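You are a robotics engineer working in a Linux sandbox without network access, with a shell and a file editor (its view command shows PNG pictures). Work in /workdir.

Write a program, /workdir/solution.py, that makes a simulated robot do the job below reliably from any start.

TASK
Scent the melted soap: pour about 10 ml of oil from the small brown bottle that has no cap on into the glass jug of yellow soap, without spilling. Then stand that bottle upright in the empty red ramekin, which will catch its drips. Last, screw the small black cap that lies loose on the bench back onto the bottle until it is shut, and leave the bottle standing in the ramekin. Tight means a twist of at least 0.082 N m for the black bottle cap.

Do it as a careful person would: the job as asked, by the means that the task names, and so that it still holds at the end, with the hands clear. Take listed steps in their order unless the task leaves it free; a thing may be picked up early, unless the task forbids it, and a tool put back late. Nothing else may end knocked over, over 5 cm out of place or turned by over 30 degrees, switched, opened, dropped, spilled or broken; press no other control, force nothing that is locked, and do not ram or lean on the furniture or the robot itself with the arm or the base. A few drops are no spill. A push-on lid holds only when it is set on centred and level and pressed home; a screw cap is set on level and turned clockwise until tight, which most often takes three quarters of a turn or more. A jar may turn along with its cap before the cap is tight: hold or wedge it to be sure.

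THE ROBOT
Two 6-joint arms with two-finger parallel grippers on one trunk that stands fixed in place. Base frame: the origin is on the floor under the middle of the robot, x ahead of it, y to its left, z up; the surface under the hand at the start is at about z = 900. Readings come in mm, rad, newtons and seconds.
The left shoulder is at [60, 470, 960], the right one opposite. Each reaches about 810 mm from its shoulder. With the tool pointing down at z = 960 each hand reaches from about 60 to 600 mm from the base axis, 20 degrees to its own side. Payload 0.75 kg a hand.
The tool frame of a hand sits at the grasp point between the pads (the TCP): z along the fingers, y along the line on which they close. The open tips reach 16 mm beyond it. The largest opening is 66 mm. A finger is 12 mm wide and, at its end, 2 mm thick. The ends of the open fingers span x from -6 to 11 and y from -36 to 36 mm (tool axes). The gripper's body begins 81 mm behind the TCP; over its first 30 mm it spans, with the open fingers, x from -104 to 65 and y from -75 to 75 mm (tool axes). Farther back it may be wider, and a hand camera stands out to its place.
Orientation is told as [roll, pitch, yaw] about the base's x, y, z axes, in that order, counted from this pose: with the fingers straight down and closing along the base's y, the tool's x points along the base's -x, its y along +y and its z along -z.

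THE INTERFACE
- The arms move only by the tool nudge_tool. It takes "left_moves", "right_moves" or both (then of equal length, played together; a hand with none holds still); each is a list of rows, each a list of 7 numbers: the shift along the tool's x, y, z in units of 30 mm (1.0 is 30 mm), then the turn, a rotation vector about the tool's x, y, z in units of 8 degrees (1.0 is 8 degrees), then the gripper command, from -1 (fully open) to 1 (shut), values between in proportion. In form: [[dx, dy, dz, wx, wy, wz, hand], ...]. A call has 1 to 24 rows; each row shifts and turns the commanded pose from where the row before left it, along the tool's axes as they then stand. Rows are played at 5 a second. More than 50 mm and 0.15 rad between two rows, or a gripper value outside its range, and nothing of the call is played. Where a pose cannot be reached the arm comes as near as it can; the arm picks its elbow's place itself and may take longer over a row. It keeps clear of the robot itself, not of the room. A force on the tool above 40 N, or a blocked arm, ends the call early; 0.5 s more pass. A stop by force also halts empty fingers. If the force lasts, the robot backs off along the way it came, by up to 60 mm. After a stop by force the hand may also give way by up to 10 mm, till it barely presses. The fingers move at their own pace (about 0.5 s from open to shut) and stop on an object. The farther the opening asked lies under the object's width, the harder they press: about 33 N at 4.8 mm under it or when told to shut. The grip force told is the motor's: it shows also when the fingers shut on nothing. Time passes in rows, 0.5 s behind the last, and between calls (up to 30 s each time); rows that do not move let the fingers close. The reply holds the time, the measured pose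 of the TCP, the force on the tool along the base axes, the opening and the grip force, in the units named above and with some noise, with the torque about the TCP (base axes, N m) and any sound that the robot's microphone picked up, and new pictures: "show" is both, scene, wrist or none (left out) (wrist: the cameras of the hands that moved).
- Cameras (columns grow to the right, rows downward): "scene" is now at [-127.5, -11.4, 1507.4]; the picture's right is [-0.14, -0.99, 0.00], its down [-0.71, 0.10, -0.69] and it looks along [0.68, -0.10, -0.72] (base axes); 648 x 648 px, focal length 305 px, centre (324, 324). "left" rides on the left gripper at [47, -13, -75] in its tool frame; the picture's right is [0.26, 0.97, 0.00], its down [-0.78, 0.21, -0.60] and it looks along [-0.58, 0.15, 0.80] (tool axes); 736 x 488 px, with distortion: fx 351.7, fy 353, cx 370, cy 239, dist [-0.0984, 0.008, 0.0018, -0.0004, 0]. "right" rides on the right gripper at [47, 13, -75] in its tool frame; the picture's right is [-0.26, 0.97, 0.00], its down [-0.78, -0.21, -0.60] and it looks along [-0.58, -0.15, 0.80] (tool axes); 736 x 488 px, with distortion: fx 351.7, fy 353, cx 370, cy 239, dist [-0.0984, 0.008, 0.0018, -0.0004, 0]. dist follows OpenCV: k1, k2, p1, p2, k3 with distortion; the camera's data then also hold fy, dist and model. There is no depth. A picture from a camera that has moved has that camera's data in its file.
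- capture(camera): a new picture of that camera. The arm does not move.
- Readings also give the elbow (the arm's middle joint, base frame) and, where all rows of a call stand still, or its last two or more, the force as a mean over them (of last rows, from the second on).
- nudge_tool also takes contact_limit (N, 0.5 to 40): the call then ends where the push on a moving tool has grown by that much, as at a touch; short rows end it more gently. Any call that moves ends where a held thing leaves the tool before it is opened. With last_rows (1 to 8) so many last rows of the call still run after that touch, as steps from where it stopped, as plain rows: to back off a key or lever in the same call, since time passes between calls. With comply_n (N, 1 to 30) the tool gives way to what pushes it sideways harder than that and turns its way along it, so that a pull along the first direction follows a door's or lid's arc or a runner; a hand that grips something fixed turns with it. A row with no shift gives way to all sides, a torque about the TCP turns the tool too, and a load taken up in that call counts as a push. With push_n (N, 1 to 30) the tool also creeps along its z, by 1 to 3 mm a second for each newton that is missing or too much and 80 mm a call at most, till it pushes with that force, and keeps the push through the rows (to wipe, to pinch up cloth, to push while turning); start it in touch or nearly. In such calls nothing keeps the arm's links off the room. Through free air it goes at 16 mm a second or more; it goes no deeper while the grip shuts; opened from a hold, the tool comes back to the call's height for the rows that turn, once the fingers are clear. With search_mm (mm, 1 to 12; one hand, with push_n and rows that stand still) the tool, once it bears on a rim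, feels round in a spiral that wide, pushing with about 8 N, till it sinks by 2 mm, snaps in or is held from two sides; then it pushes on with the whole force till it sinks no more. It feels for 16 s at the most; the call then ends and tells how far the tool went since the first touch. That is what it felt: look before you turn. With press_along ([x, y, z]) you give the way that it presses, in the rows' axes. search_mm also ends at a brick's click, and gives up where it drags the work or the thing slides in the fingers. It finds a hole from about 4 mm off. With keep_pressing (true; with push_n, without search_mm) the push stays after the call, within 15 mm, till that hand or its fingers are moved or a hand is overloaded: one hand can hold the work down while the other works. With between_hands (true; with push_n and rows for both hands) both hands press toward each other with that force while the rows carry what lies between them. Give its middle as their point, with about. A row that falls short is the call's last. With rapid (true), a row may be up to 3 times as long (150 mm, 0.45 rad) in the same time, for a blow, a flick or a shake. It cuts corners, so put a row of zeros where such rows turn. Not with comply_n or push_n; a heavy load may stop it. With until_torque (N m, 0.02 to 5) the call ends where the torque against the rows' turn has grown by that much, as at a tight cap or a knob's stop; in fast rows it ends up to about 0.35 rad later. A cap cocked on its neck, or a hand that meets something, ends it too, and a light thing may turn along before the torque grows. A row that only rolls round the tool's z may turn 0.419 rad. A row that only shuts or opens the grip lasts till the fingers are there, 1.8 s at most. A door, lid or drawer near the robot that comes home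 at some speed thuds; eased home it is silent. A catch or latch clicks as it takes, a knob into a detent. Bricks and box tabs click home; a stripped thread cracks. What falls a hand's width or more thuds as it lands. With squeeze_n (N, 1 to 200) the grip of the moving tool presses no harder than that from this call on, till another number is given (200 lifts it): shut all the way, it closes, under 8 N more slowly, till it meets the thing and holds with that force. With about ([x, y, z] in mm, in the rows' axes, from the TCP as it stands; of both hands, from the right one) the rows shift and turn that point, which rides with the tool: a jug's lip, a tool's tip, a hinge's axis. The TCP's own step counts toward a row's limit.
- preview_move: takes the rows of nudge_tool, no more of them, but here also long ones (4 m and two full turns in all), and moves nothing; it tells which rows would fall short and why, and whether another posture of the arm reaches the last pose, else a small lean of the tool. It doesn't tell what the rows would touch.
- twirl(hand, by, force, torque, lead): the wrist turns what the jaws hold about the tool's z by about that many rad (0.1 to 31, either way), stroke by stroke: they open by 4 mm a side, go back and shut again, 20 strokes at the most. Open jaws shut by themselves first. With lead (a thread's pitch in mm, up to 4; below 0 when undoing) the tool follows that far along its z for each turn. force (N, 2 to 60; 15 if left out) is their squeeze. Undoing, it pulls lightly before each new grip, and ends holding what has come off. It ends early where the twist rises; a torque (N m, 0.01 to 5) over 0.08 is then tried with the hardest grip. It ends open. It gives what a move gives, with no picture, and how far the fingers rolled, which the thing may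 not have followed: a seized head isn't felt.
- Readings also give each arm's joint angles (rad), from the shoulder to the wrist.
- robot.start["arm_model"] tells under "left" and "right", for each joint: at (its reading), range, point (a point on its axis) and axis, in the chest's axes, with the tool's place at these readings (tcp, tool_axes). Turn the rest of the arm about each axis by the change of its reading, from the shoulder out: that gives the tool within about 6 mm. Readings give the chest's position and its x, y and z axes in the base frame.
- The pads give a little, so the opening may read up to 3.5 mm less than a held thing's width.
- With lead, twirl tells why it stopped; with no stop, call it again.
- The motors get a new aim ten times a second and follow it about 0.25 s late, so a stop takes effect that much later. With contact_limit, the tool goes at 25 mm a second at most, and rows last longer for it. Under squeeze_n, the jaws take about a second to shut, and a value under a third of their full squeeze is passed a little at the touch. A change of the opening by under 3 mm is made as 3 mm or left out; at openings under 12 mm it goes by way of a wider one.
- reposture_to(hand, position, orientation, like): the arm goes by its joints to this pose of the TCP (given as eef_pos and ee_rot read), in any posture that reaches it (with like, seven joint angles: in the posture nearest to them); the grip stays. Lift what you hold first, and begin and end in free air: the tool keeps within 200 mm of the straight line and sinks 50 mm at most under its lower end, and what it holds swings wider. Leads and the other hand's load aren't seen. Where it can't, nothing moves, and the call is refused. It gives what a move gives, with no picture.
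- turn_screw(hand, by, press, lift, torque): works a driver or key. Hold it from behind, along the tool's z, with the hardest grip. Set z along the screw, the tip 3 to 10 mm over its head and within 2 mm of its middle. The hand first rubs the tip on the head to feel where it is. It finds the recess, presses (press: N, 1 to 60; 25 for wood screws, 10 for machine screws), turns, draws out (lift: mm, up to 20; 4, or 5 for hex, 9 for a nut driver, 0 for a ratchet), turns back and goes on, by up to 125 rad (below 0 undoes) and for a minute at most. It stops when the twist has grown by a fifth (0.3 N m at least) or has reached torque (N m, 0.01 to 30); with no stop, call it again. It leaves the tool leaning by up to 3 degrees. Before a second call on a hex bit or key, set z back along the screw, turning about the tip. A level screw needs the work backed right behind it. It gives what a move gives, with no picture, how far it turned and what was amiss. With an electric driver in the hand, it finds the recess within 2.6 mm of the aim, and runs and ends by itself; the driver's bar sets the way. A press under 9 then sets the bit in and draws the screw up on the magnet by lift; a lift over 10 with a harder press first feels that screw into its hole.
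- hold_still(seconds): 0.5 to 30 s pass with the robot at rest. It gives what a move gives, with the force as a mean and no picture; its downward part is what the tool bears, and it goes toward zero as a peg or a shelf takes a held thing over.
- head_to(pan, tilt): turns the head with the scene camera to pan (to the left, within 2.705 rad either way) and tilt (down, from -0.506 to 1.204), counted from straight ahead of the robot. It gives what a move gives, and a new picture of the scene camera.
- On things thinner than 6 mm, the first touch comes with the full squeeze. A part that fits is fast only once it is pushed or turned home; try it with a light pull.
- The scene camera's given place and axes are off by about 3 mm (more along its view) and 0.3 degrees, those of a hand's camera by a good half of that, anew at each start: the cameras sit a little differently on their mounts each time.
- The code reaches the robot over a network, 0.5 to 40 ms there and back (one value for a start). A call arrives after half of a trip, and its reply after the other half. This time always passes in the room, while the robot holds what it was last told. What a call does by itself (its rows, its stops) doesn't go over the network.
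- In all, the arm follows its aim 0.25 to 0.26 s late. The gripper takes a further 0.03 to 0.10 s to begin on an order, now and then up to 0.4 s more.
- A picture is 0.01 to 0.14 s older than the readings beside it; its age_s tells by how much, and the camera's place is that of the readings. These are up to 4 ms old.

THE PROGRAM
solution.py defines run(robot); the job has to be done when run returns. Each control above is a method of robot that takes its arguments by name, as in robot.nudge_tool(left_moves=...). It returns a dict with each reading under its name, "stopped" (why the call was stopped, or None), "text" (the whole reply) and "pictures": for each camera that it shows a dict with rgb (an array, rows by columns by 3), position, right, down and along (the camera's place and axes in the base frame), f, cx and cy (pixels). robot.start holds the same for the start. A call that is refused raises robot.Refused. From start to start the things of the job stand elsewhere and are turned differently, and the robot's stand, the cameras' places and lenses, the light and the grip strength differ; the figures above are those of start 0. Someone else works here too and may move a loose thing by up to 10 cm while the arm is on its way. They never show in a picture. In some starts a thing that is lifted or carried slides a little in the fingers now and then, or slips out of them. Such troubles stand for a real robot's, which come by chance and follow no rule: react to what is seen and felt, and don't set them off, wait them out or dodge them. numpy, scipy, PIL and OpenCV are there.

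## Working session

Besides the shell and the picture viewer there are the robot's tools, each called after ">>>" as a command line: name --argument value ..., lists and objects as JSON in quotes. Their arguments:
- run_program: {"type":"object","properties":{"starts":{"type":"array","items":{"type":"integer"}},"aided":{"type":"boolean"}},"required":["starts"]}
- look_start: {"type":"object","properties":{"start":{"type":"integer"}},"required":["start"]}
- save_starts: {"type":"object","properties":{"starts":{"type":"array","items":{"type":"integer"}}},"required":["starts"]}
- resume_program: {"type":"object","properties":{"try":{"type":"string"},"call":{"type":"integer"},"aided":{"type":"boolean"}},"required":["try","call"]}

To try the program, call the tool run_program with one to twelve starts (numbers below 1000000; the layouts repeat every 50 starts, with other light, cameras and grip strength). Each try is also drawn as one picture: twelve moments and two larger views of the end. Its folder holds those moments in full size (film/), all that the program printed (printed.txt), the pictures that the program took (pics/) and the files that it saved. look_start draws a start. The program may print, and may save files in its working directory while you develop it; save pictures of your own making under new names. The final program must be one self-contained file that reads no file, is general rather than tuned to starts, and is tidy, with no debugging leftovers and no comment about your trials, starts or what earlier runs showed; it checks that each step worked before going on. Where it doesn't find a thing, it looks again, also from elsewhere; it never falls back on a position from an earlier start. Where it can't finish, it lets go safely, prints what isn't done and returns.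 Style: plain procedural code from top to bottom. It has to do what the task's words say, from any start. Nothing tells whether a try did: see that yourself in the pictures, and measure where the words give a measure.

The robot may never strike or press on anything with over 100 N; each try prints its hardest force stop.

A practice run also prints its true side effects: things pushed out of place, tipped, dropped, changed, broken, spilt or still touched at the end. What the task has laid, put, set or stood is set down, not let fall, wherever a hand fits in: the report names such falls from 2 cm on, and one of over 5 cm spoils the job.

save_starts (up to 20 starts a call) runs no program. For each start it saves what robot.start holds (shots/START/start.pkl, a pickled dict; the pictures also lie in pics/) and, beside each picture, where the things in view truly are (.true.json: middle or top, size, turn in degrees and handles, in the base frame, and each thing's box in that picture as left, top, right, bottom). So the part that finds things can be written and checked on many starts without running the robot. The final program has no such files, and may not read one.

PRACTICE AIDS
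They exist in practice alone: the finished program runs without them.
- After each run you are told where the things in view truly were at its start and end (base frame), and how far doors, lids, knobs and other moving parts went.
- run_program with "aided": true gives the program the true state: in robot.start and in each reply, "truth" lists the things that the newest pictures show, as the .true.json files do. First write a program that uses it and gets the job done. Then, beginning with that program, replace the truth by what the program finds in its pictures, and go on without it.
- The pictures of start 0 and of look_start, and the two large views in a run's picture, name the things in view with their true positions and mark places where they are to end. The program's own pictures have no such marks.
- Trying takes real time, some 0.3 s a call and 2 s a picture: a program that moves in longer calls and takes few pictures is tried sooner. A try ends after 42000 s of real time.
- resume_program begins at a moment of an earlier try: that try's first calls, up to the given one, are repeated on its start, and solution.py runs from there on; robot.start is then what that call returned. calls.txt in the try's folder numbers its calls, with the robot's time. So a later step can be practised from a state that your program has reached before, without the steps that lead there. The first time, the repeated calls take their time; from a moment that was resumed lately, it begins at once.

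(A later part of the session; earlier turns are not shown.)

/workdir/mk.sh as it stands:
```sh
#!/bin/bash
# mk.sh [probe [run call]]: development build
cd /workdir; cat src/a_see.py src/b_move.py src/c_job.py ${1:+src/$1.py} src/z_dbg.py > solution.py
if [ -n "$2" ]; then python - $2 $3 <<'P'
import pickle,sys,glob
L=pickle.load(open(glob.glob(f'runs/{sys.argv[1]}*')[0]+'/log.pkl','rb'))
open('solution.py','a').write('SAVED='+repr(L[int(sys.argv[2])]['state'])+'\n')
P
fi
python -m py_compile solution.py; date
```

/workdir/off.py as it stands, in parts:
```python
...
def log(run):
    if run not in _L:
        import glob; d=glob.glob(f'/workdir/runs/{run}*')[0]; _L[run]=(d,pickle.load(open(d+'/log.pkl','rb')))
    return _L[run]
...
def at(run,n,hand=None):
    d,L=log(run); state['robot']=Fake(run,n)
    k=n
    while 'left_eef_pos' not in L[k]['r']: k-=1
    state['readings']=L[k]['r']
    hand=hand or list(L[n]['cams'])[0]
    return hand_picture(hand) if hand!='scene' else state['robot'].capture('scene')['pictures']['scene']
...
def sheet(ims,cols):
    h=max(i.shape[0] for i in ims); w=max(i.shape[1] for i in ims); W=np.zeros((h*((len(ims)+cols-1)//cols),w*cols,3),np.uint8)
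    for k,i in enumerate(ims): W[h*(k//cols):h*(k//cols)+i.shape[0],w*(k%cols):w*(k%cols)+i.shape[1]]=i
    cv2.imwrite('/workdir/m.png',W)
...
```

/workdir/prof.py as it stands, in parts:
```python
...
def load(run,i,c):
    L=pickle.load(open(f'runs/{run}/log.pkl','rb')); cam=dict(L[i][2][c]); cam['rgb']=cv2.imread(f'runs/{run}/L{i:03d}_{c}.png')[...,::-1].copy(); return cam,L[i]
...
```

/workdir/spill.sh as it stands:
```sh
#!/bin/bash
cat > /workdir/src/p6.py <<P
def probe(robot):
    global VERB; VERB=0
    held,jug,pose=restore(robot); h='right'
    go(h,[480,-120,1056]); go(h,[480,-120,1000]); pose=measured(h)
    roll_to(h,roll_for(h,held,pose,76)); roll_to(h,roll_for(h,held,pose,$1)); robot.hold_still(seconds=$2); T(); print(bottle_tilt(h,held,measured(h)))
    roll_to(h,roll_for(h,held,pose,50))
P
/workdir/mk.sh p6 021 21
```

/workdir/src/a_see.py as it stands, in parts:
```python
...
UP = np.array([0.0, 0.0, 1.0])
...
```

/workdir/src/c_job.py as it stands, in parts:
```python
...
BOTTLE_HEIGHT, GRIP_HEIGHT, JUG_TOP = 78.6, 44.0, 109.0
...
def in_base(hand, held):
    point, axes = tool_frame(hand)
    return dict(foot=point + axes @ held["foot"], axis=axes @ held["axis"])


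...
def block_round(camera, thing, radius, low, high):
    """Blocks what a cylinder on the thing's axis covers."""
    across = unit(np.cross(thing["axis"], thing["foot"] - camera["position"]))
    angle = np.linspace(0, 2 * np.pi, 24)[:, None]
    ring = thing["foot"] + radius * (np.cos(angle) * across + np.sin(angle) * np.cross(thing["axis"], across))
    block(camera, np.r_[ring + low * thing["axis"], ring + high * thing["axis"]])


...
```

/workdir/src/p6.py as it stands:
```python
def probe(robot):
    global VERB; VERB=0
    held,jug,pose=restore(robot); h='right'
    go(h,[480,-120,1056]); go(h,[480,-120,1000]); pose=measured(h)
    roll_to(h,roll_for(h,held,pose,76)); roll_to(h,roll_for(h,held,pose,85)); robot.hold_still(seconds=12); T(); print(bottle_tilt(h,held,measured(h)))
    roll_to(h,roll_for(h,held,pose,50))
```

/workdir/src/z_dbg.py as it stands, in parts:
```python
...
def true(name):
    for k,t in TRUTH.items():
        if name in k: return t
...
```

```bash
cd /workdir; python - <<'E'
import json,glob,collections
c=collections.Counter()
for f in glob.glob('shots/*/pics/*scene.true.json'):
    d=json.load(open(f)); d=d if isinstance(d,list) else d.get('things',d)
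    for t in d:
        if 'oil' in t['name']: c[t['name']]+=1
print(c)
E
cat > t2.py <<'E'
from off import *
def drop_zone(camera,bottle,down):
    mouth=bottle['foot']+BOTTLE_HEIGHT*bottle['axis']
    for (r,lo,hi) in ((17.2,0,53),(9.2,50,78.3)): block_round(camera,bottle,r,lo,hi)
    zone=dict(camera,blocked=np.zeros_like(camera['blocked']))
    block_round(zone,dict(foot=mouth-3*bottle['axis'],axis=down),15,0,60)
    return (zone['blocked']>0)&(camera['blocked']==0)
def stir(cams,zone):
    logs=[np.log(cv2.GaussianBlur(c['rgb'].astype(np.float32),(0,0),1.2)+40) for c in cams]
    logs=np.array([l-np.median(l[zone],0) for l in logs])
    k=np.ones((3,3),np.uint8)
    low=np.max([cv2.erode(l,k) for l in logs],0); high=np.min([cv2.dilate(l,k) for l in logs],0)
    d=(low-high).max(-1)
    return d
if __name__=='__main__':
  d,L=log('021'); held,jug,pose=pickle.loads(L[21]['state'])[2]; ims=[]
  for n0,t in zip((22,29,36,43,50,57,64,71,78),(72,74,76,78,80,82,84,86,92)):
    cams=[at('021',n0+k) for k in range(1,7)]; zone=drop_zone(cams[-1],in_base('right',held),-UP); out=[]
    for ks in ((0,1,2),(1,2,3),(2,3,4),(3,4,5),(1,3,4)):
        dd=stir([cams[k] for k in ks],zone); out.append(round(float(dd[zone].max()),3))
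    print(t,out)
    a=cams[1]['rgb'][...,::-1].copy(); a[~zone]//=2; ims.append(cv2.resize(np.hstack([a[260:440,280:420],cv2.cvtColor(np.clip(dd*zone*3000,0,255).astype(np.uint8),cv2.COLOR_GRAY2BGR)[260:440,280:420]]),None,fx=1.5,fy=1.5))
  sheet(ims,3)
E
python t2.py; ./spill.sh 105 12
```

```text
Counter({'lemongrass oil bottle': 50})
72 [0.013, 0.015, 0.015, 0.013, 0.011]
74 [0.01, 0.01, 0.018, 0.019, 0.018]
76 [0.013, 0.008, 0.01, 0.015, 0.011]
78 [0.015, 0.011, 0.012, 0.019, 0.012]
80 [0.247, 0.202, 0.012, 0.012, 0.202]
82 [0.096, 0.261, 0.261, 0.263, 0.261]
84 [0.07, 0.09, 0.09, 0.089, 0.089]
86 [0.727, 0.725, 0.724, 0.192, 0.292]
92 [0.445, 0.433, 0.335, 0.3, 0.386]
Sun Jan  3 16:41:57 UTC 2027
```

View /workdir/m.png

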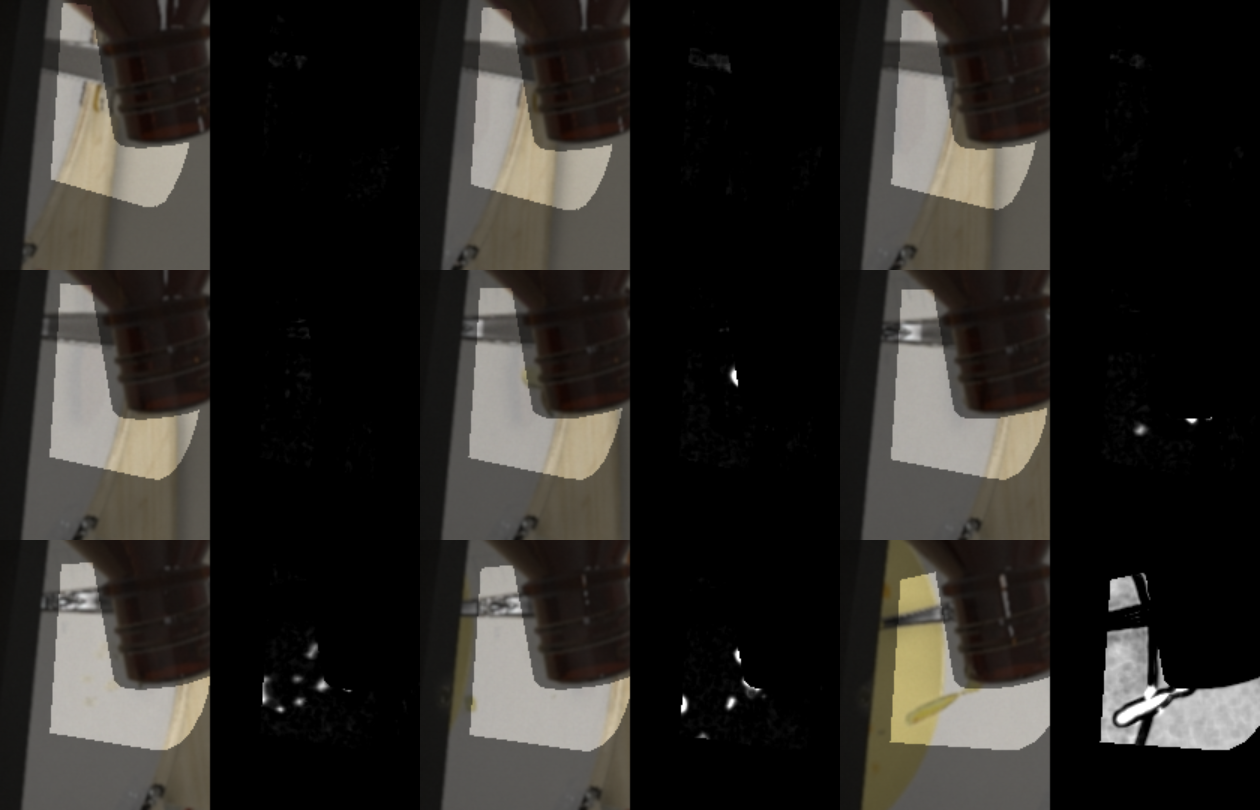

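>>> resume_program --try "021_start0" --call 21 --aided true

```text
start 0: the program ran to its end; ended at 48 s after 7 calls; force stops 0; side effects: lemongrass oil tipped; spilled 21 ml or g; lemongrass oil is still touched; something was spilt; picture: runs/026_start0/film.png
truly, at the start (base frame, mm): lemongrass oil bottle middle [419.0, -6.0, 939.0], turned 117.0 degrees; glass measuring jug middle [653.0, -74.0, 954.0], turned 109.0 degrees; ramekin middle [402.0, 101.0, 923.0], turned -22.0 degrees; microwave time dial middle [613.0, 615.0, 1046.0], turned to 0.0 degrees (shut 0.0, open 330.0); kitchen scale tare button middle [538.0, 320.0, 919.0], slid to -0.0 (shut 0.0, open 2.0); soap mould middle [605.0, -458.0, 914.0], turned -87.0 degrees; microwave start button middle [623.0, 594.0, 946.0], slid to -0.0 (shut 0.0, open 2.0); soap mould middle [599.0, -333.0, 914.0], turned -87.0 degrees; kitchen scale middle [621.0, 379.0, 909.0], turned -87.0 degrees; microwave stop button middle [621.0, 638.0, 946.0], slid to -0.0 (shut 0.0, open 2.0); black bottle cap middle [537.0, -190.0, 908.0], turned -87.0 degrees
truly, at the end (base frame, mm): lemongrass oil bottle middle [463.0, -88.0, 1003.0], turned 76.0 degrees; glass measuring jug middle [653.0, -74.0, 954.0], turned 109.0 degrees; ramekin middle [402.0, 101.0, 923.0], turned -22.0 degrees; stirring spoon middle [682.0, -54.0, 965.0], turned 171.0 degrees; soap mould middle [599.0, -333.0, 914.0], turned -87.0 degrees; soap mould middle [699.0, -328.0, 914.0], turned -87.0 degrees; small dish middle [736.0, 112.0, 916.0], turned -87.0 degrees; microwave time dial middle [613.0, 615.0, 1046.0], turned to 0.0 degrees (shut 0.0, open 330.0); kitchen scale tare button middle [538.0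, 320.0, 919.0], slid to -0.0 (shut 0.0, open 2.0); teaspoon middle [668.0, 221.0, 907.0], turned 8.0 degrees; soap mould middle [605.0, -458.0, 914.0], turned -87.0 degrees; microwave start button middle [623.0, 594.0, 946.0], slid to -0.0 (shut 0.0, open 2.0); kitchen scale middle [621.0, 379.0, 909.0], turned -87.0 degrees; microwave stop button middle [621.0, 638.0, 946.0], slid to -0.0 (shut 0.0, open 2.0); wooden spatula middle [865.0, -15.0, 906.0], turned -85.0 degrees; spray button middle [856.0, -271.0, 1035.0], slid to -0.0 (shut 0.0, open 6.0)
truly, parts that move: microwave time dial turns from 0 (shut) to 330 (open) degrees: 0 at the start, 0 to 0 on the way, 0 at the end; kitchen scale tare button slides from 0 (shut) to 2 (open) mm: -0 at the start, -0 to -0 on the way, -0 at the end; microwave start button slides from 0 (shut) to 2 (open) mm: -0 at the start, -0 to -0 on the way, -0 at the end; microwave stop button slides from 0 (shut) to 2 (open) mm: -0 at the start, -0 to -0 on the way, -0 at the end; spray button slides from 0 (shut) to 6 (open) mm: -0 at the start, -0 to -0 on the way, -0 at the end
   TRUE oil bottle@6 [ 463.  -89. 1003.] y-19 t104 z972 ramekin@6 [402. 101. 923.] y-22 t0 z900 bottle cap@5 [ 537. -190.  908.] y-87 t0 z900
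104.29803236718553
```

```bash
cd /workdir; ls; ls runs | tail -4; cat reach.py | head -30; python - <<'E'
import json,glob,numpy as np
S={'L':np.array([60,470]),'R':np.array([60,-470])}
for s in range(50):
    d=json.load(open(glob.glob(f'shots/{s}/pics/*scene.true.json')[0])); d=d if isinstance(d,list) else d.get('things',d)
    g=lambda n:[t for t in d if n in t['name'] and t['centre'][2]<965]
    b,r,j=[np.array(g(n)[0]['centre'][:2]) for n in ('oil bottle','ramekin','measuring jug')]
    c=g('bottle cap'); c=np.array(c[0]['centre'][:2]) if c else j-116
    D=lambda p:'%3d/%3d'%tuple(np.linalg.norm(p-S[k]) for k in 'LR')
    near=[(t['name'][:9],int(t['centre'][0]),int(t['centre'][1])) for t in d if t['centre'][0]-max(t['size'][:2])/2<470 and -330<t['centre'][1]<120 and not any(n in t['name'] for n in('oil bottle','ramekin','measuring jug','bottle cap'))]
    print(s,'b',b.astype(int),D(b),'r',r.astype(int),D(r),'j',j.astype(int),D(j),'c',c.astype(int),D(c),near or '')
E
```

```text
__pycache__
boost.py
crops.py
dev
jf.py
jf2.py
kin.py
m.png
m1.png
m2.png
mk.sh
mont.py
off.py
pics
prof.py
reach.py
rect.py
runs
shots
solution.py
spill.sh
src
start0
t1.py
t2.py
t3.py
tab.py
tscene.py
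zoom.py
023_start0
024_start0
025_start0
026_start0
import json,numpy as np
L=np.array([60,470]);R=np.array([60,-470])
for s in range(50):
    d={}
    for c in ['scene','left','right']:
        for th in json.load(open(f'shots/{s}/pics/000_{c}.true.json'))['things']:
            d[th['name']]=th
    o=f'{s:2d} '
    for n,k in [('lemongrass oil bottle','bot'),('glass measuring jug','jug'),('ramekin','ram'),('black bottle cap','cap')]:
        if n in d:
            p=np.array(d[n]['centre'][:2]); o+=f'| {k} L{np.linalg.norm(p-L):4.0f} R{np.linalg.norm(p-R):4.0f} '
    print(o)Traceback (most recent call last):
  File "<stdin>", line 9, in <module>
KeyError: 'size'
```

```bash
cd /workdir; python - <<'E'
import json,glob,numpy as np
S={'L':np.array([60,470]),'R':np.array([60,-470])}
print(json.load(open('shots/0/pics/000_scene.true.json'))['things'][0])
for s in range(50):
    d=sum((json.load(open(f'shots/{s}/pics/000_{c}.true.json'))['things'] for c in('scene','left','right')),[])
    g=lambda n:[t for t in d if n in t['name'] and t['centre'][2]<965]
    b,r,j=[np.array(g(n)[0]['centre'][:2]) for n in ('oil bottle','ramekin','measuring jug')]
    c=g('bottle cap'); c=np.array(c[0]['centre'][:2]) if c else j-116
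    D=lambda p:'%3d/%3d'%tuple(np.linalg.norm(p-S[k]) for k in 'LR')
    P=lambda p:'%d,%d'%tuple(p)
    near={(t['name'][:9],int(t['centre'][0]),int(t['centre'][1])) for t in d if t['centre'][0]-max(t.get('size',[0,0])[:2])/2<470 and -330<t['centre'][1]<330 and not any(n in t['name'] for n in('oil bottle','ramekin','measuring jug','bottle cap'))}
    print(s,'b',P(b),D(b),'r',P(r),D(r),'j',P(j),D(j),'c',P(c),D(c),*near)
E
```

```text
{'name': 'lemongrass oil bottle', 'centre': [419.0, -6.0, 939.0], 'size': [33.0, 33.0, 79.0], 'yaw': 117.0, 'tilt': 0, 'foot_top_z': [900.0, 979.0], 'box': [286, 311, 300, 339]}
0 b 419,-6 596/586 r 402,101 503/665 j 653,-74 804/713 c 537,-190 814/553
1 b 334,-136 665/432 r 455,80 555/677 j 648,-134 842/677 c 533,-251 862/521
2 b 445,-107 693/529 r 477,85 567/694 j 686,-160 888/698 c 573,-279 907/547
3 b 471,-137 733/528 r 417,107 509/678 j 673,-155 875/689 c 544,-256 872/529
4 b 373,-169 711/434 r 486,-70 687/584 j 649,-151 855/669 c 518,-250 853/508
5 b 440,-123 704/514 r 389,161 451/711 j 623,-98 799/674 c 499,-206 806/512
6 b 517,-108 736/583 r 545,104 607/751 j 686,-141 874/707 c 575,-262 895/555
7 b 492,-139 746/544 r 396,133 475/690 j 651,-163 866/665 c 527,-271 875/507
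8 b 419,-154 719/478 r 525,222 527/833 j 645,-72 797/707 c 525,-184 802/545
9 b 497,-138 748/548 r 559,20 671/699 j 704,-173 910/709 c 595,-295 933/562
10 b 405,-33 609/556 r 357,90 482/633 j 635,-48 773/713 c 520,-165 784/551
11 b 477,-271 850/462 r 431,-142 715/495 j 730,-302 1022/690 c 614,-418 1046/556
12 b 438,142 500/719 r 440,289 420/848 j 682,109 719/849 c 566,-7 695/685
13 b 423,-116 689/507 r 418,82 527/657 j 711,-150 899/725 c 601,-272 918/576
14 b 464,-57 664/577 r 379,101 487/654 j 627,-37 760/713 c 511,-153 769/551
15 b 408,-118 683/494 r 479,137 535/737 j 675,-169 886/684 c 544,-268 882/524
16 b 363,-44 596/522 r 362,115 466/658 j 649,-133 842/678 c 526,-242 850/518
17 b 494,-130 740/551 r 463,198 486/780 j 672,-104 839/713 c 540,-201 825/550
18 b 534,-79 725/614 r 439,-32 629/579 j 662,-220 915/651 c 530,-317 916/494
19 b 439,11 595/612 r 472,171 509/761 j 645,-120 830/681 c 516,-222 828/519
20 b 344,-92 629/472 r 392,130 475/685 j 642,-72 795/705 c 519,-180 795/542
21 b 419,-185 746/458 r 433,114 515/692 j 691,-152 886/706 c 561,-252 878/546
22 b 484,-61 679/589 r 538,135 583/771 j 663,-94 825/710 c 535,-197 818/547
23 b 377,21 549/584 r 565,135 606/788 j 664,-99 829/708 c 534,-199 819/546
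24 b 402,-120 681/489 r 462,-24 636/600 j 677,-189 902/677 c 548,-290 903/520
25 b 457,-192 771/484 r 463,121 533/715 j 677,-133 862/703 c 554,-242 866/544
26 b 341,-118 651/450 r 452,118 526/706 j 645,-163 861/660 c 529,-278 882/506
27 b 491,-246 835/485 r 482,25 613/650 j 706,-152 896/720 c 590,-268 908/567
28 b 421,-152 719/481 r 457,35 588/642 j 694,-134 875/717 c 561,-230 860/555
29 b 508,-73 703/598 r 451,142 510/726 j 687,-156 886/701 c 576,-277 907/550
30 b 345,-140 673/436 r 378,173 435/717 j 655,-96 821/702 c 535,-208 827/542
31 b 510,-237 838/506 r 491,34 613/663 j 685,-232 939/668 c 557,-334 945/515
32 b 464,37 592/648 r 530,271 510/877 j 664,61 729/804 c 548,-55 716/640
33 b 566,-132 786/608 r 487,7 629/640 j 720,-180 926/720 c 604,-296 939/571
34 b 364,2 558/561 r 413,271 405/820 j 636,-48 774/714 c 520,-164 783/552
35 b 429,4 594/600 r 515,180 539/793 j 644,-66 792/710 c 525,-179 798/548
36 b 479,29 608/651 r 355,134 447/672 j 629,-98 803/679 c 506,-205 809/518
37 b 372,-44 601/528 r 435,74 545/660 j 662,-104 831/704 c 545,-218 841/546
38 b 508,106 577/729 r 447,300 422/861 j 711,125 736/881 c 595,9 706/718
39 b 548,-255 873/533 r 455,92 546/686 j 704,-139 886/724 c 588,-255 896/570
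40 b 373,53 521/609 r 433,168 479/739 j 644,-60 788/713 c 527,-175 796/552
41 b 351,37 521/584 r 396,231 412/777 j 638,-61 784/708 c 523,-177 795/547
42 b 434,81 539/665 r 549,144 587/784 j 624,-50 767/703 c 502,-160 769/539
43 b 365,-149 690/442 r 606,-67 765/678 j 667,-273 959/638 c 537,-373 968/486
44 b 412,-149 712/476 r 556,74 634/736 j 691,-179 905/694 c 580,-300 929/547
45 b 383,-14 581/558 r 423,244 427/800 j 625,-53 769/702 c 506,-166 776/539
46 b 456,-67 667/565 r 412,55 544/632 j 652,-69 800/715 c 522,-170 789/550
47 b 463,123 531/716 r 407,286 392/831 j 658,142 682/855 c 531,38 639/692
48 b 385,-207 750/418 r 456,99 542/693 j 663,-123 845/695 c 545,-237 857/538
49 b 464,-233 810/468 r 472,-99 702/554 j 720,-214 950/707 c 610,-336 975/566
```

```bash
cd /workdir; python - <<'E'
import glob,pickle,numpy as np
for d in sorted(glob.glob('runs/0*')):
    try: L=pickle.load(open(d+'/log.pkl','rb'))
    except Exception: continue
    last={}
    for n,e in enumerate(L):
        r=e.get('r',e) if isinstance(e,dict) else None
        if not r: continue
        for t in r.get('truth',[]):
            if t['name']=='ramekin':
                c=np.array(t['centre'])
                if 'c' in last and np.linalg.norm(c-last['c'])>25: print(d[5:],'t',last['t'],r.get('clock'),last['c'],c,'R',last['R'],r['right_eef_pos'],'L',r['left_eef_pos'])
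                last=dict(c=c,t=r.get('clock'),R=r['right_eef_pos'])
E
```

```text
Traceback (most recent call last):
  File "<stdin>", line 13, in <module>
KeyError: 'right_eef_pos'
```

```bash
cd /workdir && ls && cat mk.sh && cat src/a_see.py
```

```text
__pycache__
boost.py
crops.py
dev
jf.py
jf2.py
kin.py
m.png
m1.png
m2.png
mk.sh
mont.py
off.py
pics
prof.py
reach.py
rect.py
runs
shots
solution.py
spill.sh
src
start0
t1.py
t2.py
t3.py
tab.py
tscene.py
zoom.py
#!/bin/bash
# mk.sh [probe [run call]]: development build
cd /workdir; cat src/a_see.py src/b_move.py src/c_job.py ${1:+src/$1.py} src/z_dbg.py > solution.py
if [ -n "$2" ]; then python - $2 $3 <<'P'
import pickle,sys,glob
L=pickle.load(open(glob.glob(f'runs/{sys.argv[1]}*')[0]+'/log.pkl','rb'))
open('solution.py','a').write('SAVED='+repr(L[int(sys.argv[2])]['state'])+'\n')
P
fi
python -m py_compile solution.py; date
"""Pour oil into the soap, stand the bottle in the ramekin and screw its cap on.

Lengths are in mm and angles in degrees unless they are joint angles (rad).
"""
import cv2
import numpy as np
from scipy.spatial.transform import Rotation

UP = np.array([0.0, 0.0, 1.0])
BENCH = 900.0


class GiveUp(Exception):
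    """The job cannot be carried on; the text says why."""


def unit(v):
    return v / np.linalg.norm(v, axis=-1, keepdims=True)


def apart(a, b):
    """Distance in the plane of the bench."""
    return float(np.hypot(a[0] - b[0], a[1] - b[1]))


def flat(v):
    return np.array([v[0], v[1], 0.0])


# ---------------------------------------------------------------- seeing
# Every thing of the job is round. It is found by laying its outline on the picture.

def round_thing(profile, spans, rims, step, colour, contrast):
    """profile: (height, radius); spans: heights whose sides show well;
    rims: (height, radius, 1 top, -1 bottom or 0 a whole ring, 1 outer arc or -1 the arc across an opening);
    colour: weights of red, green and blue that make the thing stand out by about contrast."""
    heights, radii = np.array(profile, float).T
    h = np.concatenate([np.linspace(a, b, int((b - a) / step) + 2) for a, b in spans])
    slope = (np.interp(h + 0.3, heights, radii) - np.interp(h - 0.3, heights, radii)) / 0.6
    return dict(side=np.c_[h, np.interp(h, heights, radii), slope], rims=rims, step=step,
                profile=profile, middle=(h.min() + h.max()) / 2,
                colour=np.array(colour, np.float32), contrast=contrast)


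DARK = (-1 / 3, -1 / 3, -1 / 3)
BOTTLE_PROFILE = [(0, 14.5), (2, 16.3), (49, 16.3), (52.3, 15.4), (62.5, 7.8), (78.6, 7.65)]
NECK_SPANS = [(54, 60.5), (66.5, 68.5), (76.5, 77.3)]
MOUTH = (78.5, 7.3, 1, 1)
BOTTLE = round_thing(BOTTLE_PROFILE, [(4, 48)] + NECK_SPANS, [(1, 15, -1, 1), MOUTH], 1.5, DARK, 0.3)
BOTTLE_TOP = round_thing(BOTTLE_PROFILE, [(44, 48)] + NECK_SPANS, [MOUTH], 0.6, DARK, 0.25)
BOTTLE_FROM_ABOVE = round_thing(BOTTLE_PROFILE, [(51.5, 52)], [(51.5, 15.5, 0, 1)], 1.0, (1.1, -1.6, 0.35), 0.06)
CAP = round_thing([(0, 11), (16, 11)], [(1.5, 14)], [(0, 11, -1, 1), (15.8, 10.6, 1, 1)], 1.0, DARK, 0.4)
CAP_FROM_BELOW = round_thing([(0, 11), (16, 11)], [(0.5, 4.5)], [(0, 10.8, -1, 1), (15.8, 10.5, 1, 1)], 0.6, DARK, 0.25)
RAMEKIN = round_thing([(0, 39), (36, 43), (37, 44.6), (46, 44.6)], [(4, 34), (38, 43)],
                      [(1, 39, -1, 1), (46, 42.5, 1, -1)], 2.5, (1, -1, 0), 0.15)
JUG = round_thing([(0, 58), (109, 75)], [(30, 104)], [(26, 62, -1, 1), (107, 75, 1, 1)], 4.0,
                  (-0.42, -0.42, 1.08), 0.08)


def project(camera, points):
    """Pixels of points given in the base frame."""
    axes = np.array([camera["right"], camera["down"], camera["along"]], float)
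    q = (np.asarray(points, float) - camera["position"]) @ axes.T
    depth = np.maximum(q[..., 2], 1.0)
    x, y = np.clip(q[..., 0] / depth, -1.7, 1.7), np.clip(q[..., 1] / depth, -1.7, 1.7)
    if "dist" in camera:
        k1, k2, p1, p2, k3 = camera["dist"]
        s = x * x + y * y
        gain = 1 + s * (k1 + s * (k2 + s * k3))
        x, y = (x * gain + 2 * p1 * x * y + p2 * (s + 2 * x * x),
                y * gain + 2 * p2 * x * y + p1 * (s + 2 * y * y))
    return np.stack([camera["f"] * x + camera["cx"], camera.get("fy", camera["f"]) * y + camera["cy"]], -1) - 0.5


def sample(camera, image, points):
    """Values of a one-channel image where the points show; NaN outside it."""
    pixels = project(camera, points).astype(np.float32)
    row = pixels.reshape(-1, 2)
    grid = np.r_[row, np.zeros((-len(row) % 512, 2), np.float32)].reshape(-1, 512, 2)
    values = cv2.remap(image, grid, None, cv2.INTER_LINEAR, borderValue=np.nan)
    return values.ravel()[:len(row)].reshape(pixels.shape[:-1])


def tint(camera, colour):
    """How much of a colour each pixel has, whatever the light; NaN where the view is blocked."""
    rgb = cv2.GaussianBlur(camera["rgb"].astype(np.float32), (0, 0), 0.7)
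    image = rgb @ np.asarray(colour, np.float32) / np.float32(np.percentile(rgb[::4, ::4].mean(-1), 80))
    if "blocked" in camera:
        image[camera["blocked"] > 0] = np.nan
    return image


def block(camera, points):
    """Marks the part of the picture that the hull of these points covers as not to be used."""
    mask = camera.setdefault("blocked", np.zeros(camera["rgb"].shape[:2], np.uint8))
    hull = cv2.convexHull(project(camera, points).astype(np.int32))
    cv2.fillConvexPoly(mask, hull, 1)
    cv2.polylines(mask, [hull], True, 1, 5)


def outline(camera, thing, foot, axis):
    """Points of the thing's outline as this camera sees it, with their outward normals."""
    offset = camera["position"] - foot
    eye = offset @ axis
    distance = np.linalg.norm(offset - eye * axis)
    near = (offset - eye * axis) / distance
    across = np.cross(axis, near)
    h, r, slope = thing["side"].T
    cos = (r - slope * (h - eye)) / distance
    h, r, slope, cos = (v[np.abs(cos) < 0.8, None] for v in (h, r, slope, cos))
    points, normals = [], []
    for sign in (-1, 1):
        out = cos * near + sign * np.sqrt(1 - cos * cos) * across
        points.append(foot + h * axis + r * out)
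        normals.append(unit(out - slope * axis))
    for h, r, end, arc in thing["rims"]:
        angle = np.arange(0, 2 * np.pi, thing["step"] / r)[:, None]
        shows = (np.cos(angle[:, 0]) - r / distance) * np.sign((h - eye) * end) * arc > 0.25
        out = (np.cos(angle) * near + np.sin(angle) * across)[shows | (end == 0)]
        rim = foot + h * axis + r * out
        normal = unit(np.cross(np.cross(axis, out), rim - camera["position"]))
        points.append(rim)
        normals.append(normal * np.sign(np.sum(normal * (arc * out + end * axis), 1))[:, None])
    return np.concatenate(points), np.concatenate(normals)


def best_shift(camera, image, thing, foot, axis, shifts, gap):
    """The shifted place at which the outline parts the thing's colour from the rest best."""
    points, normals = outline(camera, thing, foot, axis)
    every = max(1, len(points) // 70)
    points, normals = points[::every] + shifts[:, None], gap * normals[::every]
    step = sample(camera, image, points - normals) - sample(camera, image, points + normals)
    seen = np.maximum(np.isfinite(step).sum(1), 0.6 * len(normals))
    score = np.nansum(np.clip(step / thing["contrast"], -1, 1), 1) / seen
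    return foot + shifts[score.argmax()], float(score.max())


def fit_edges(camera, image, thing, foot, axis, free_tilt, free_height=30.0):
    """Draws the outline onto the nearest edges. Gives foot, axis and the share of it that fits."""
    middle = foot + axis * thing["middle"]
    middle0, axis0 = middle, axis
    prior = 1 / np.array([30, 30, free_height] + [np.radians(free_tilt)] * 3)
    pixel = np.linalg.norm(middle - camera["position"]) / camera["f"]
    for reach in (3, 2, 1.5, 1, 1):
        points, normals = outline(camera, thing, middle - axis * thing["middle"], axis)
        reach = max(reach * thing["step"] ** 0.5, 2.5 * pixel)
        t = np.arange(-reach - 2 * pixel, reach + 2 * pixel, pixel / 2)
        values = sample(camera, image, points[:, None] + t[:, None] * normals[:, None])
        drop, t = values[:, :-6] - values[:, 6:], t[3:-3]
        seen = np.isfinite(drop).all(1)
        drop = np.nan_to_num(drop)
        at, row = np.clip(drop.argmax(1), 1, len(t) - 2), np.arange(len(points))
        before, peak, after = drop[row, at - 1], drop[row, at], drop[row, at + 1]
        edge = t[at] + pixel / 4 * np.clip((before - after) / np.minimum(before - 2 * peak + after, -1e-6), -2, 2)
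        found = seen & (peak > thing["contrast"] / 3)
        design = np.c_[normals, np.cross(points - middle, normals)]
        pull = np.r_[middle0 - middle, np.cross(axis, axis0)]
        change = np.zeros(6)
        for scale in (reach / 2, reach / 4, pixel):
            weight = found / (1 + ((edge - design @ change) / max(scale, pixel)) ** 2) / (3 * pixel)
            change = np.linalg.lstsq(np.r_[design * weight[:, None], np.diag(prior)],
                                     np.r_[edge * weight, pull * prior], rcond=None)[0]
        middle, axis = middle + change[:3], unit(axis + np.cross(change[3:], axis))
    fits = found & (np.abs(edge - design @ change) < max(0.4 * thing["step"], 0.5, 1.2 * pixel))
    return middle - axis * thing["middle"], axis, fits.sum() / max(seen.sum(), 0.5 * len(points))


def find_near(camera, thing, foot, axis=UP, side=10.0, depth=10.0, free_tilt=4.0):
    """The thing within side of the line of sight to where it is expected, and depth along it."""
    image = tint(camera, thing["colour"])
    sight = unit(foot + axis * thing["middle"] - camera["position"])
    right = unit(np.cross(sight, camera["down"]))
    step = max(2.0, thing["step"])
    sideways = np.linspace(-side, side, 2 * int(side / step) + 1)
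    grid = np.meshgrid(sideways, sideways, np.linspace(-depth, depth, 2 * int(depth / 8) + 1))
    shifts = np.stack(grid, -1).reshape(-1, 3) @ np.array([right, np.cross(sight, right), sight])
    foot, score = best_shift(camera, image, thing, foot, axis, shifts, 0.75 * step)
    foot, axis, share = fit_edges(camera, image, thing, foot, axis, free_tilt)
    return dict(foot=foot, axis=axis, score=score, share=share)


def find_on_bench(camera, thing):
    """Places on the front of the bench that look like the thing, as (score, foot), best first."""
    image = tint(camera, thing["colour"])
    tile = np.arange(-28.0, 29.0, 4.0)
    shifts = np.stack(np.meshgrid(tile, tile, [0.0]), -1).reshape(-1, 3)
    gap = 1.2 * (np.linalg.norm(camera["position"] - [500, 0, BENCH]) / camera["f"])
    found = [best_shift(camera, image, thing, np.array([x, y, BENCH]), UP, shifts, gap)
             for x in np.arange(280.0, 830.0, 60.0) for y in np.arange(-540.0, 480.0, 60.0)]
    places = []
    for foot, score in sorted(found, key=lambda place: -place[1])[:8]:
        if all(apart(foot, other) > 30 for _, other in places):
            places.append((score, fit_edges(camera, image, thing, foot, UP, 0.01, 0.01)[0]))
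    return places
```

```bash
cd /workdir && cat src/b_move.py
```

```text
# ---------------------------------------------------------------- moving
# A pose is [x, y, z, tilt, roll, lean]. The tool always faces away from its own shoulder, which
# keeps the wrist from flipping: tilt raises the fingers from straight down toward level, lean
# swings them to the left and roll turns the tool about them.

SHOULDER = {"left": np.array([60.0, 470.0, 960.0]), "right": np.array([60.0, -470.0, 960.0])}
UPPER_ARM, FOREARM, HAND = 306.0, 300.0, 200.0
STRETCH = 590.0
FINGERS_DOWN = np.diag([-1.0, 1.0, -1.0])
WIDEST = 66.0

state = {}
arms = {}


def outward(hand, point):
    return unit(flat(point[:3] - SHOULDER[hand]))


def bearing(hand, point):
    out = outward(hand, point)
    return np.degrees(np.arctan2(out[1], out[0]))


def tool_axes(hand, pose):
    facing = Rotation.from_euler("ZYX", [bearing(hand, pose), -pose[3], pose[5]], degrees=True)
    return facing.as_matrix() @ FINGERS_DOWN @ Rotation.from_euler("z", pose[4], degrees=True).as_matrix()


def reading(hand, name):
    return state["readings"][hand + "_" + name]


def tool_frame(hand):
    axes = Rotation.from_euler("xyz", reading(hand, "ee_rot")).as_matrix() @ FINGERS_DOWN
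    return np.array(reading(hand, "eef_pos"), float), axes


def measured(hand):
    point, axes = tool_frame(hand)
    local = Rotation.from_euler("z", -bearing(hand, point), degrees=True).as_matrix() @ axes @ FINGERS_DOWN
    tilt, lean, roll = Rotation.from_matrix(local).as_euler("YXZ", degrees=True)
    return np.r_[point, -tilt, -roll, lean]


def wrist(hand, point, tilt):
    """The wrist's distance out from the shoulder and height above it."""
    tilt = np.radians(tilt)
    return apart(point, SHOULDER[hand]) - HAND * np.sin(tilt), point[2] - SHOULDER[hand][2] + HAND * np.cos(tilt)


def in_reach(hand, point, tilt, stretch=STRETCH):
    return np.hypot(*wrist(hand, point, tilt)) <= stretch


def least_tilt(hand, point, lowest, highest):
    """The steepest tool within these tilts that reaches the point, or None."""
    return next((tilt for tilt in np.arange(lowest, highest + 0.5) if in_reach(hand, point, tilt)), None)


def joints(hand, pose):
    """Waist, shoulder, elbow and wrist angle for a pose."""
    out, up = wrist(hand, pose, pose[3])
    span, line = min(np.hypot(out, up), UPPER_ARM + FOREARM - 1), np.arctan2(out, up)
    upper = line - np.arccos((UPPER_ARM ** 2 + span ** 2 - FOREARM ** 2) / (2 * UPPER_ARM * span))
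    fore = line + np.arccos((FOREARM ** 2 + span ** 2 - UPPER_ARM ** 2) / (2 * FOREARM * span))
    return np.array([np.radians(bearing(hand, pose)), upper, fore - upper, np.pi - np.radians(pose[3]) - fore])


def with_joints(hand, pose, angles):
    links = np.cumsum(angles[1:])
    out, up = np.array([np.sin(links), np.cos(links)]) @ [UPPER_ARM, FOREARM, HAND]
    point = SHOULDER[hand] + [out * np.cos(angles[0]), out * np.sin(angles[0]), up]
    return np.r_[point, 180 - np.degrees(links[2]), pose[4:]]


def joint_lag(hand, pose, way):
    """How far each joint comes to rest short of its command after moving that way (+1 or -1)."""
    load = (apart(pose, SHOULDER[hand]) - 150 * np.sin(np.radians(pose[3])) - 500) / 100
    sag = np.array([0, -19 - 7 * load, 0.5, -4])
    friction = np.array([2.3, 18 + 4 * load, 5.5, 3.5])
    return (sag + way * friction) / 1000


def take_readings(reply):
    state["readings"] = reply
    return reply


def resync(hand):
    """Takes the command to be where an unloaded arm would have it."""
    arm, pose = arms[hand], measured(hand)
    arm["bias"] = np.zeros(4)
    arm["sent"] = with_joints(hand, pose, joints(hand, pose) + joint_lag(hand, pose, arm["way"]))
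    arm["aim"] = pose


def play(hand, rows, **options):
    """Plays rows on one hand. False if they were cut short."""
    for first in range(0, len(rows), 24):
        reply = take_readings(state["robot"].nudge_tool(**{hand + "_moves": rows[first:first + 24]}, **options))
        if reply["stopped"] or "out of reach" in reply["text"]:
            arms[hand]["sent"] = measured(hand)
            return False
    return True


def rows_through(hand, poses):
    arm, rows = arms[hand], []
    for pose in poses:
        start, change = arm["sent"], pose - arm["sent"]
        count = int(max(np.linalg.norm(change[:3]) / 45, (np.linalg.norm(change[3:])
                        + abs(bearing(hand, pose) - bearing(hand, start))) / 8.4)) + 1
        for k in range(1, count + 1):
            target, axes = start + change * k / count, tool_axes(hand, arm["sent"])
            turn = Rotation.from_matrix(axes.T @ tool_axes(hand, target)).as_rotvec(degrees=True)
            rows.append(np.r_[axes.T @ (target - arm["sent"])[:3] / 30, turn / 8, arm["grip"]].tolist())
            arm["sent"] = target
    return rows


def go(hand, point=None, tilt=None, roll=None, lean=None, step=28.0, turn=6.0, free=True, **options):
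    """Moves the TCP along a straight line, leading each joint by its friction.
    step and turn are per row; free says that the tool ends in free air."""
    arm, start = arms[hand], measured(hand)
    start[4:] = arm["sent"][4:]
    aim = arm["aim"].copy()
    for place, value in ((slice(0, 3), point), (3, tilt), (4, roll), (5, lean)):
        if value is not None:
            aim[place] = value
    change = aim - start
    swing = np.linalg.norm(change[3:]) + abs(bearing(hand, aim) - bearing(hand, start))
    count = int(max(np.linalg.norm(change[:3]) / step, swing / turn)) + 1
    path = [start + change * k / count for k in range(count + 1)]
    angles = [joints(hand, pose) for pose in path]
    poses, anchor, way = [], angles[0], arm["way"]
    for k in range(1, count + 1):
        moves = np.abs(angles[k] - anchor) > 0.0015
        way = np.where(moves, np.sign(angles[k] - anchor), way)
        anchor = np.where(moves, angles[k], anchor)
        for i in (0, 1) if k == 1 and (way != arm["way"]).any() else (k,):
            poses.append(with_joints(hand, path[i], angles[i] + joint_lag(hand, path[i], way) + arm["bias"]))
    arm["aim"], arm["way"] = aim, way
    done = play(hand, rows_through(hand, poses + poses[-1:]), **options)
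    if done and free:
        pose = measured(hand)
        lag = joints(hand, arm["sent"]) - joints(hand, pose)
        arm["bias"] = np.clip(lag - joint_lag(hand, pose, way), -0.04, 0.04)
    return done


def shift(hand, by, **options):
    return go(hand, measured(hand)[:3] + by, **options)


def settle(hand, within=1.0, tries=3):
    """Repeats the last move's end until the tool is that close to it."""
    for _ in range(tries):
        error = arms[hand]["aim"] - measured(hand)
        if np.linalg.norm(error[:3]) < within and abs(error[3]) < 0.8 * within:
            return
        go(hand)


def send_joints(hand, angles):
    """Commands these joint angles. A joint whose command stays the same is held still by its friction."""
    arm = arms[hand]
    play(hand, rows_through(hand, [with_joints(hand, arm["sent"], angles)] * 2))
    arm["aim"][:4] = measured(hand)[:4]


def trim(hand, by):
    """A fine level shift of a downward tool, made with the waist and the wrist alone."""
    arm, goal = arms[hand], measured(hand)[:3] + by
    for _ in range(4):
        pose = measured(hand)
        out, miss = outward(hand, pose), goal - pose[:3]
        miss = np.array([miss @ np.cross(UP, out), 0, 0, -miss @ out])
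        miss[np.abs(miss) < 0.3] = 0
        if not miss.any():
            return
        way = np.where(miss, np.sign(miss), arm["way"])
        slack = 0.7 * (joint_lag(hand, pose, way) - joint_lag(hand, pose, arm["way"]))
        arm["way"] = way
        send_joints(hand, joints(hand, arm["sent"]) + slack + miss / [apart(pose, SHOULDER[hand]), 1, 1, HAND])


def sink(hand, depth):
    """Lowers the tool with the shoulder alone, or presses with about 1 N for each mm that is blocked.
    Gives how far the tool went down."""
    arm, pose = arms[hand], measured(hand)
    arm["way"][1] = np.sign(depth)
    angles = joints(hand, arm["sent"])
    angles[1] = (joints(hand, pose) + joint_lag(hand, pose, arm["way"]) + arm["bias"])[1]
    send_joints(hand, angles + [0, depth / apart(pose, SHOULDER[hand]), 0, 0])
    return pose[2] - measured(hand)[2]


def relax(hand):
    """Ends every push, so that the tool stays where it is when it lets go."""
    arm, pose = arms[hand], measured(hand)
    arm["way"] = np.zeros(4)
    send_joints(hand, joints(hand, pose) + joint_lag(hand, pose, arm["way"]) + arm["bias"])


def twist(hand):
    """The torque against a clockwise turn of the fingers, in N m."""
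    return -float(tool_frame(hand)[1][:, 2] @ reading(hand, "wrist_torque"))


def roll_to(hand, roll):
    """Turns the tool about its fingers and nothing else. Gives the degrees by which it falls short."""
    arm = arms[hand]
    arm["aim"][4] = roll
    play(hand, rows_through(hand, [np.r_[arm["sent"][:4], roll, arm["sent"][5]]] * 2))
    return roll - measured(hand)[4]


def set_gap(hand, gap, **options):
    """Opens or shuts the fingers; gives the gap that they come to."""
    arms[hand]["grip"] = 1 - 2 * gap / WIDEST
    play(hand, [[0, 0, 0, 0, 0, 0, arms[hand]["grip"]]] * 3, **options)
    return reading(hand, "finger_gap")


def begin(robot):
    state.clear()
    state.update(robot=robot, readings=robot.start)
    for hand in SHOULDER:
        arms[hand] = dict(sent=measured(hand), aim=measured(hand), way=np.zeros(4), bias=np.zeros(4),
                          grip=-1.0, offset=np.zeros(3), slant=np.zeros(2))


def park(hand):
    """Up and out to the hand's own side, clear of the bench and of the scene camera's view."""
    pose = measured(hand)
    if pose[2] < 1050:
        above = np.r_[pose[:2], 1065.0]
        while not in_reach(hand, above, pose[3]):
            above -= 5 * outward(hand, above)
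        go(hand, above)
    rest = np.array([300.0, SHOULDER[hand][1], 1150.0])
    if apart(pose, rest) > 60:
        go(hand, rest, 15, 0, 0, step=38, turn=7.5)


def hand_picture(hand):
    """A picture of the hand's camera with its own fingers marked as blocked."""
    camera = dict(state["robot"].capture(camera=hand)["pictures"][hand])
    point, axes = tool_frame(hand)
    for sign in (-1, 1):
        tip, root = (np.array([(x, sign * (reading(hand, "finger_gap") / 2 + y), z)
                               for x in (-width, width) for y in thickness])
                     for z, width, thickness in ((16.5, 6.5, (0.5, 3.5)), (-52, 29, (5, 26))))
        block(camera, point + np.concatenate(np.linspace(tip, root, 6)) @ axes.T)
    return camera


def plumb(hand, point):
    """The true vertical as it lies in this hand's readings."""
    out = outward(hand, point)
    return unit(UP + np.radians(arms[hand]["slant"]) @ np.array([out, np.cross(UP, out)]))


def sight(hand, thing, foot, side, depth=None, axis=None, camera=None, least=0.6, free_tilt=4.0):
    """Looks for the thing near foot with the hand's camera; None if it is not there."""
    axis = plumb(hand, foot) if axis is None else axis
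    seen = find_near(camera or hand_picture(hand), thing, foot, axis, side, depth or side, free_tilt)
    return seen if seen["score"] > least and seen["share"] > 0.75 * least else None


def note_slant(hand, seen, trust=0.6):
    """A standing thing shows how the true vertical lies in this hand's readings."""
    out = outward(hand, seen["foot"])
    slant = np.degrees([seen["axis"] @ out, seen["axis"] @ np.cross(UP, out)])
    arms[hand]["slant"] = trust * slant + (1 - trust) * arms[hand]["slant"]


def level(hand, tilt):
    """Tilt, roll and lean that truly give this tilt, with the fingers closing level."""
    forward, sideways = arms[hand]["slant"]
    if tilt < 15:
        return tilt - forward, 0.0, -sideways
    return tilt - forward, -sideways / np.sin(np.radians(tilt)), 0.0
```

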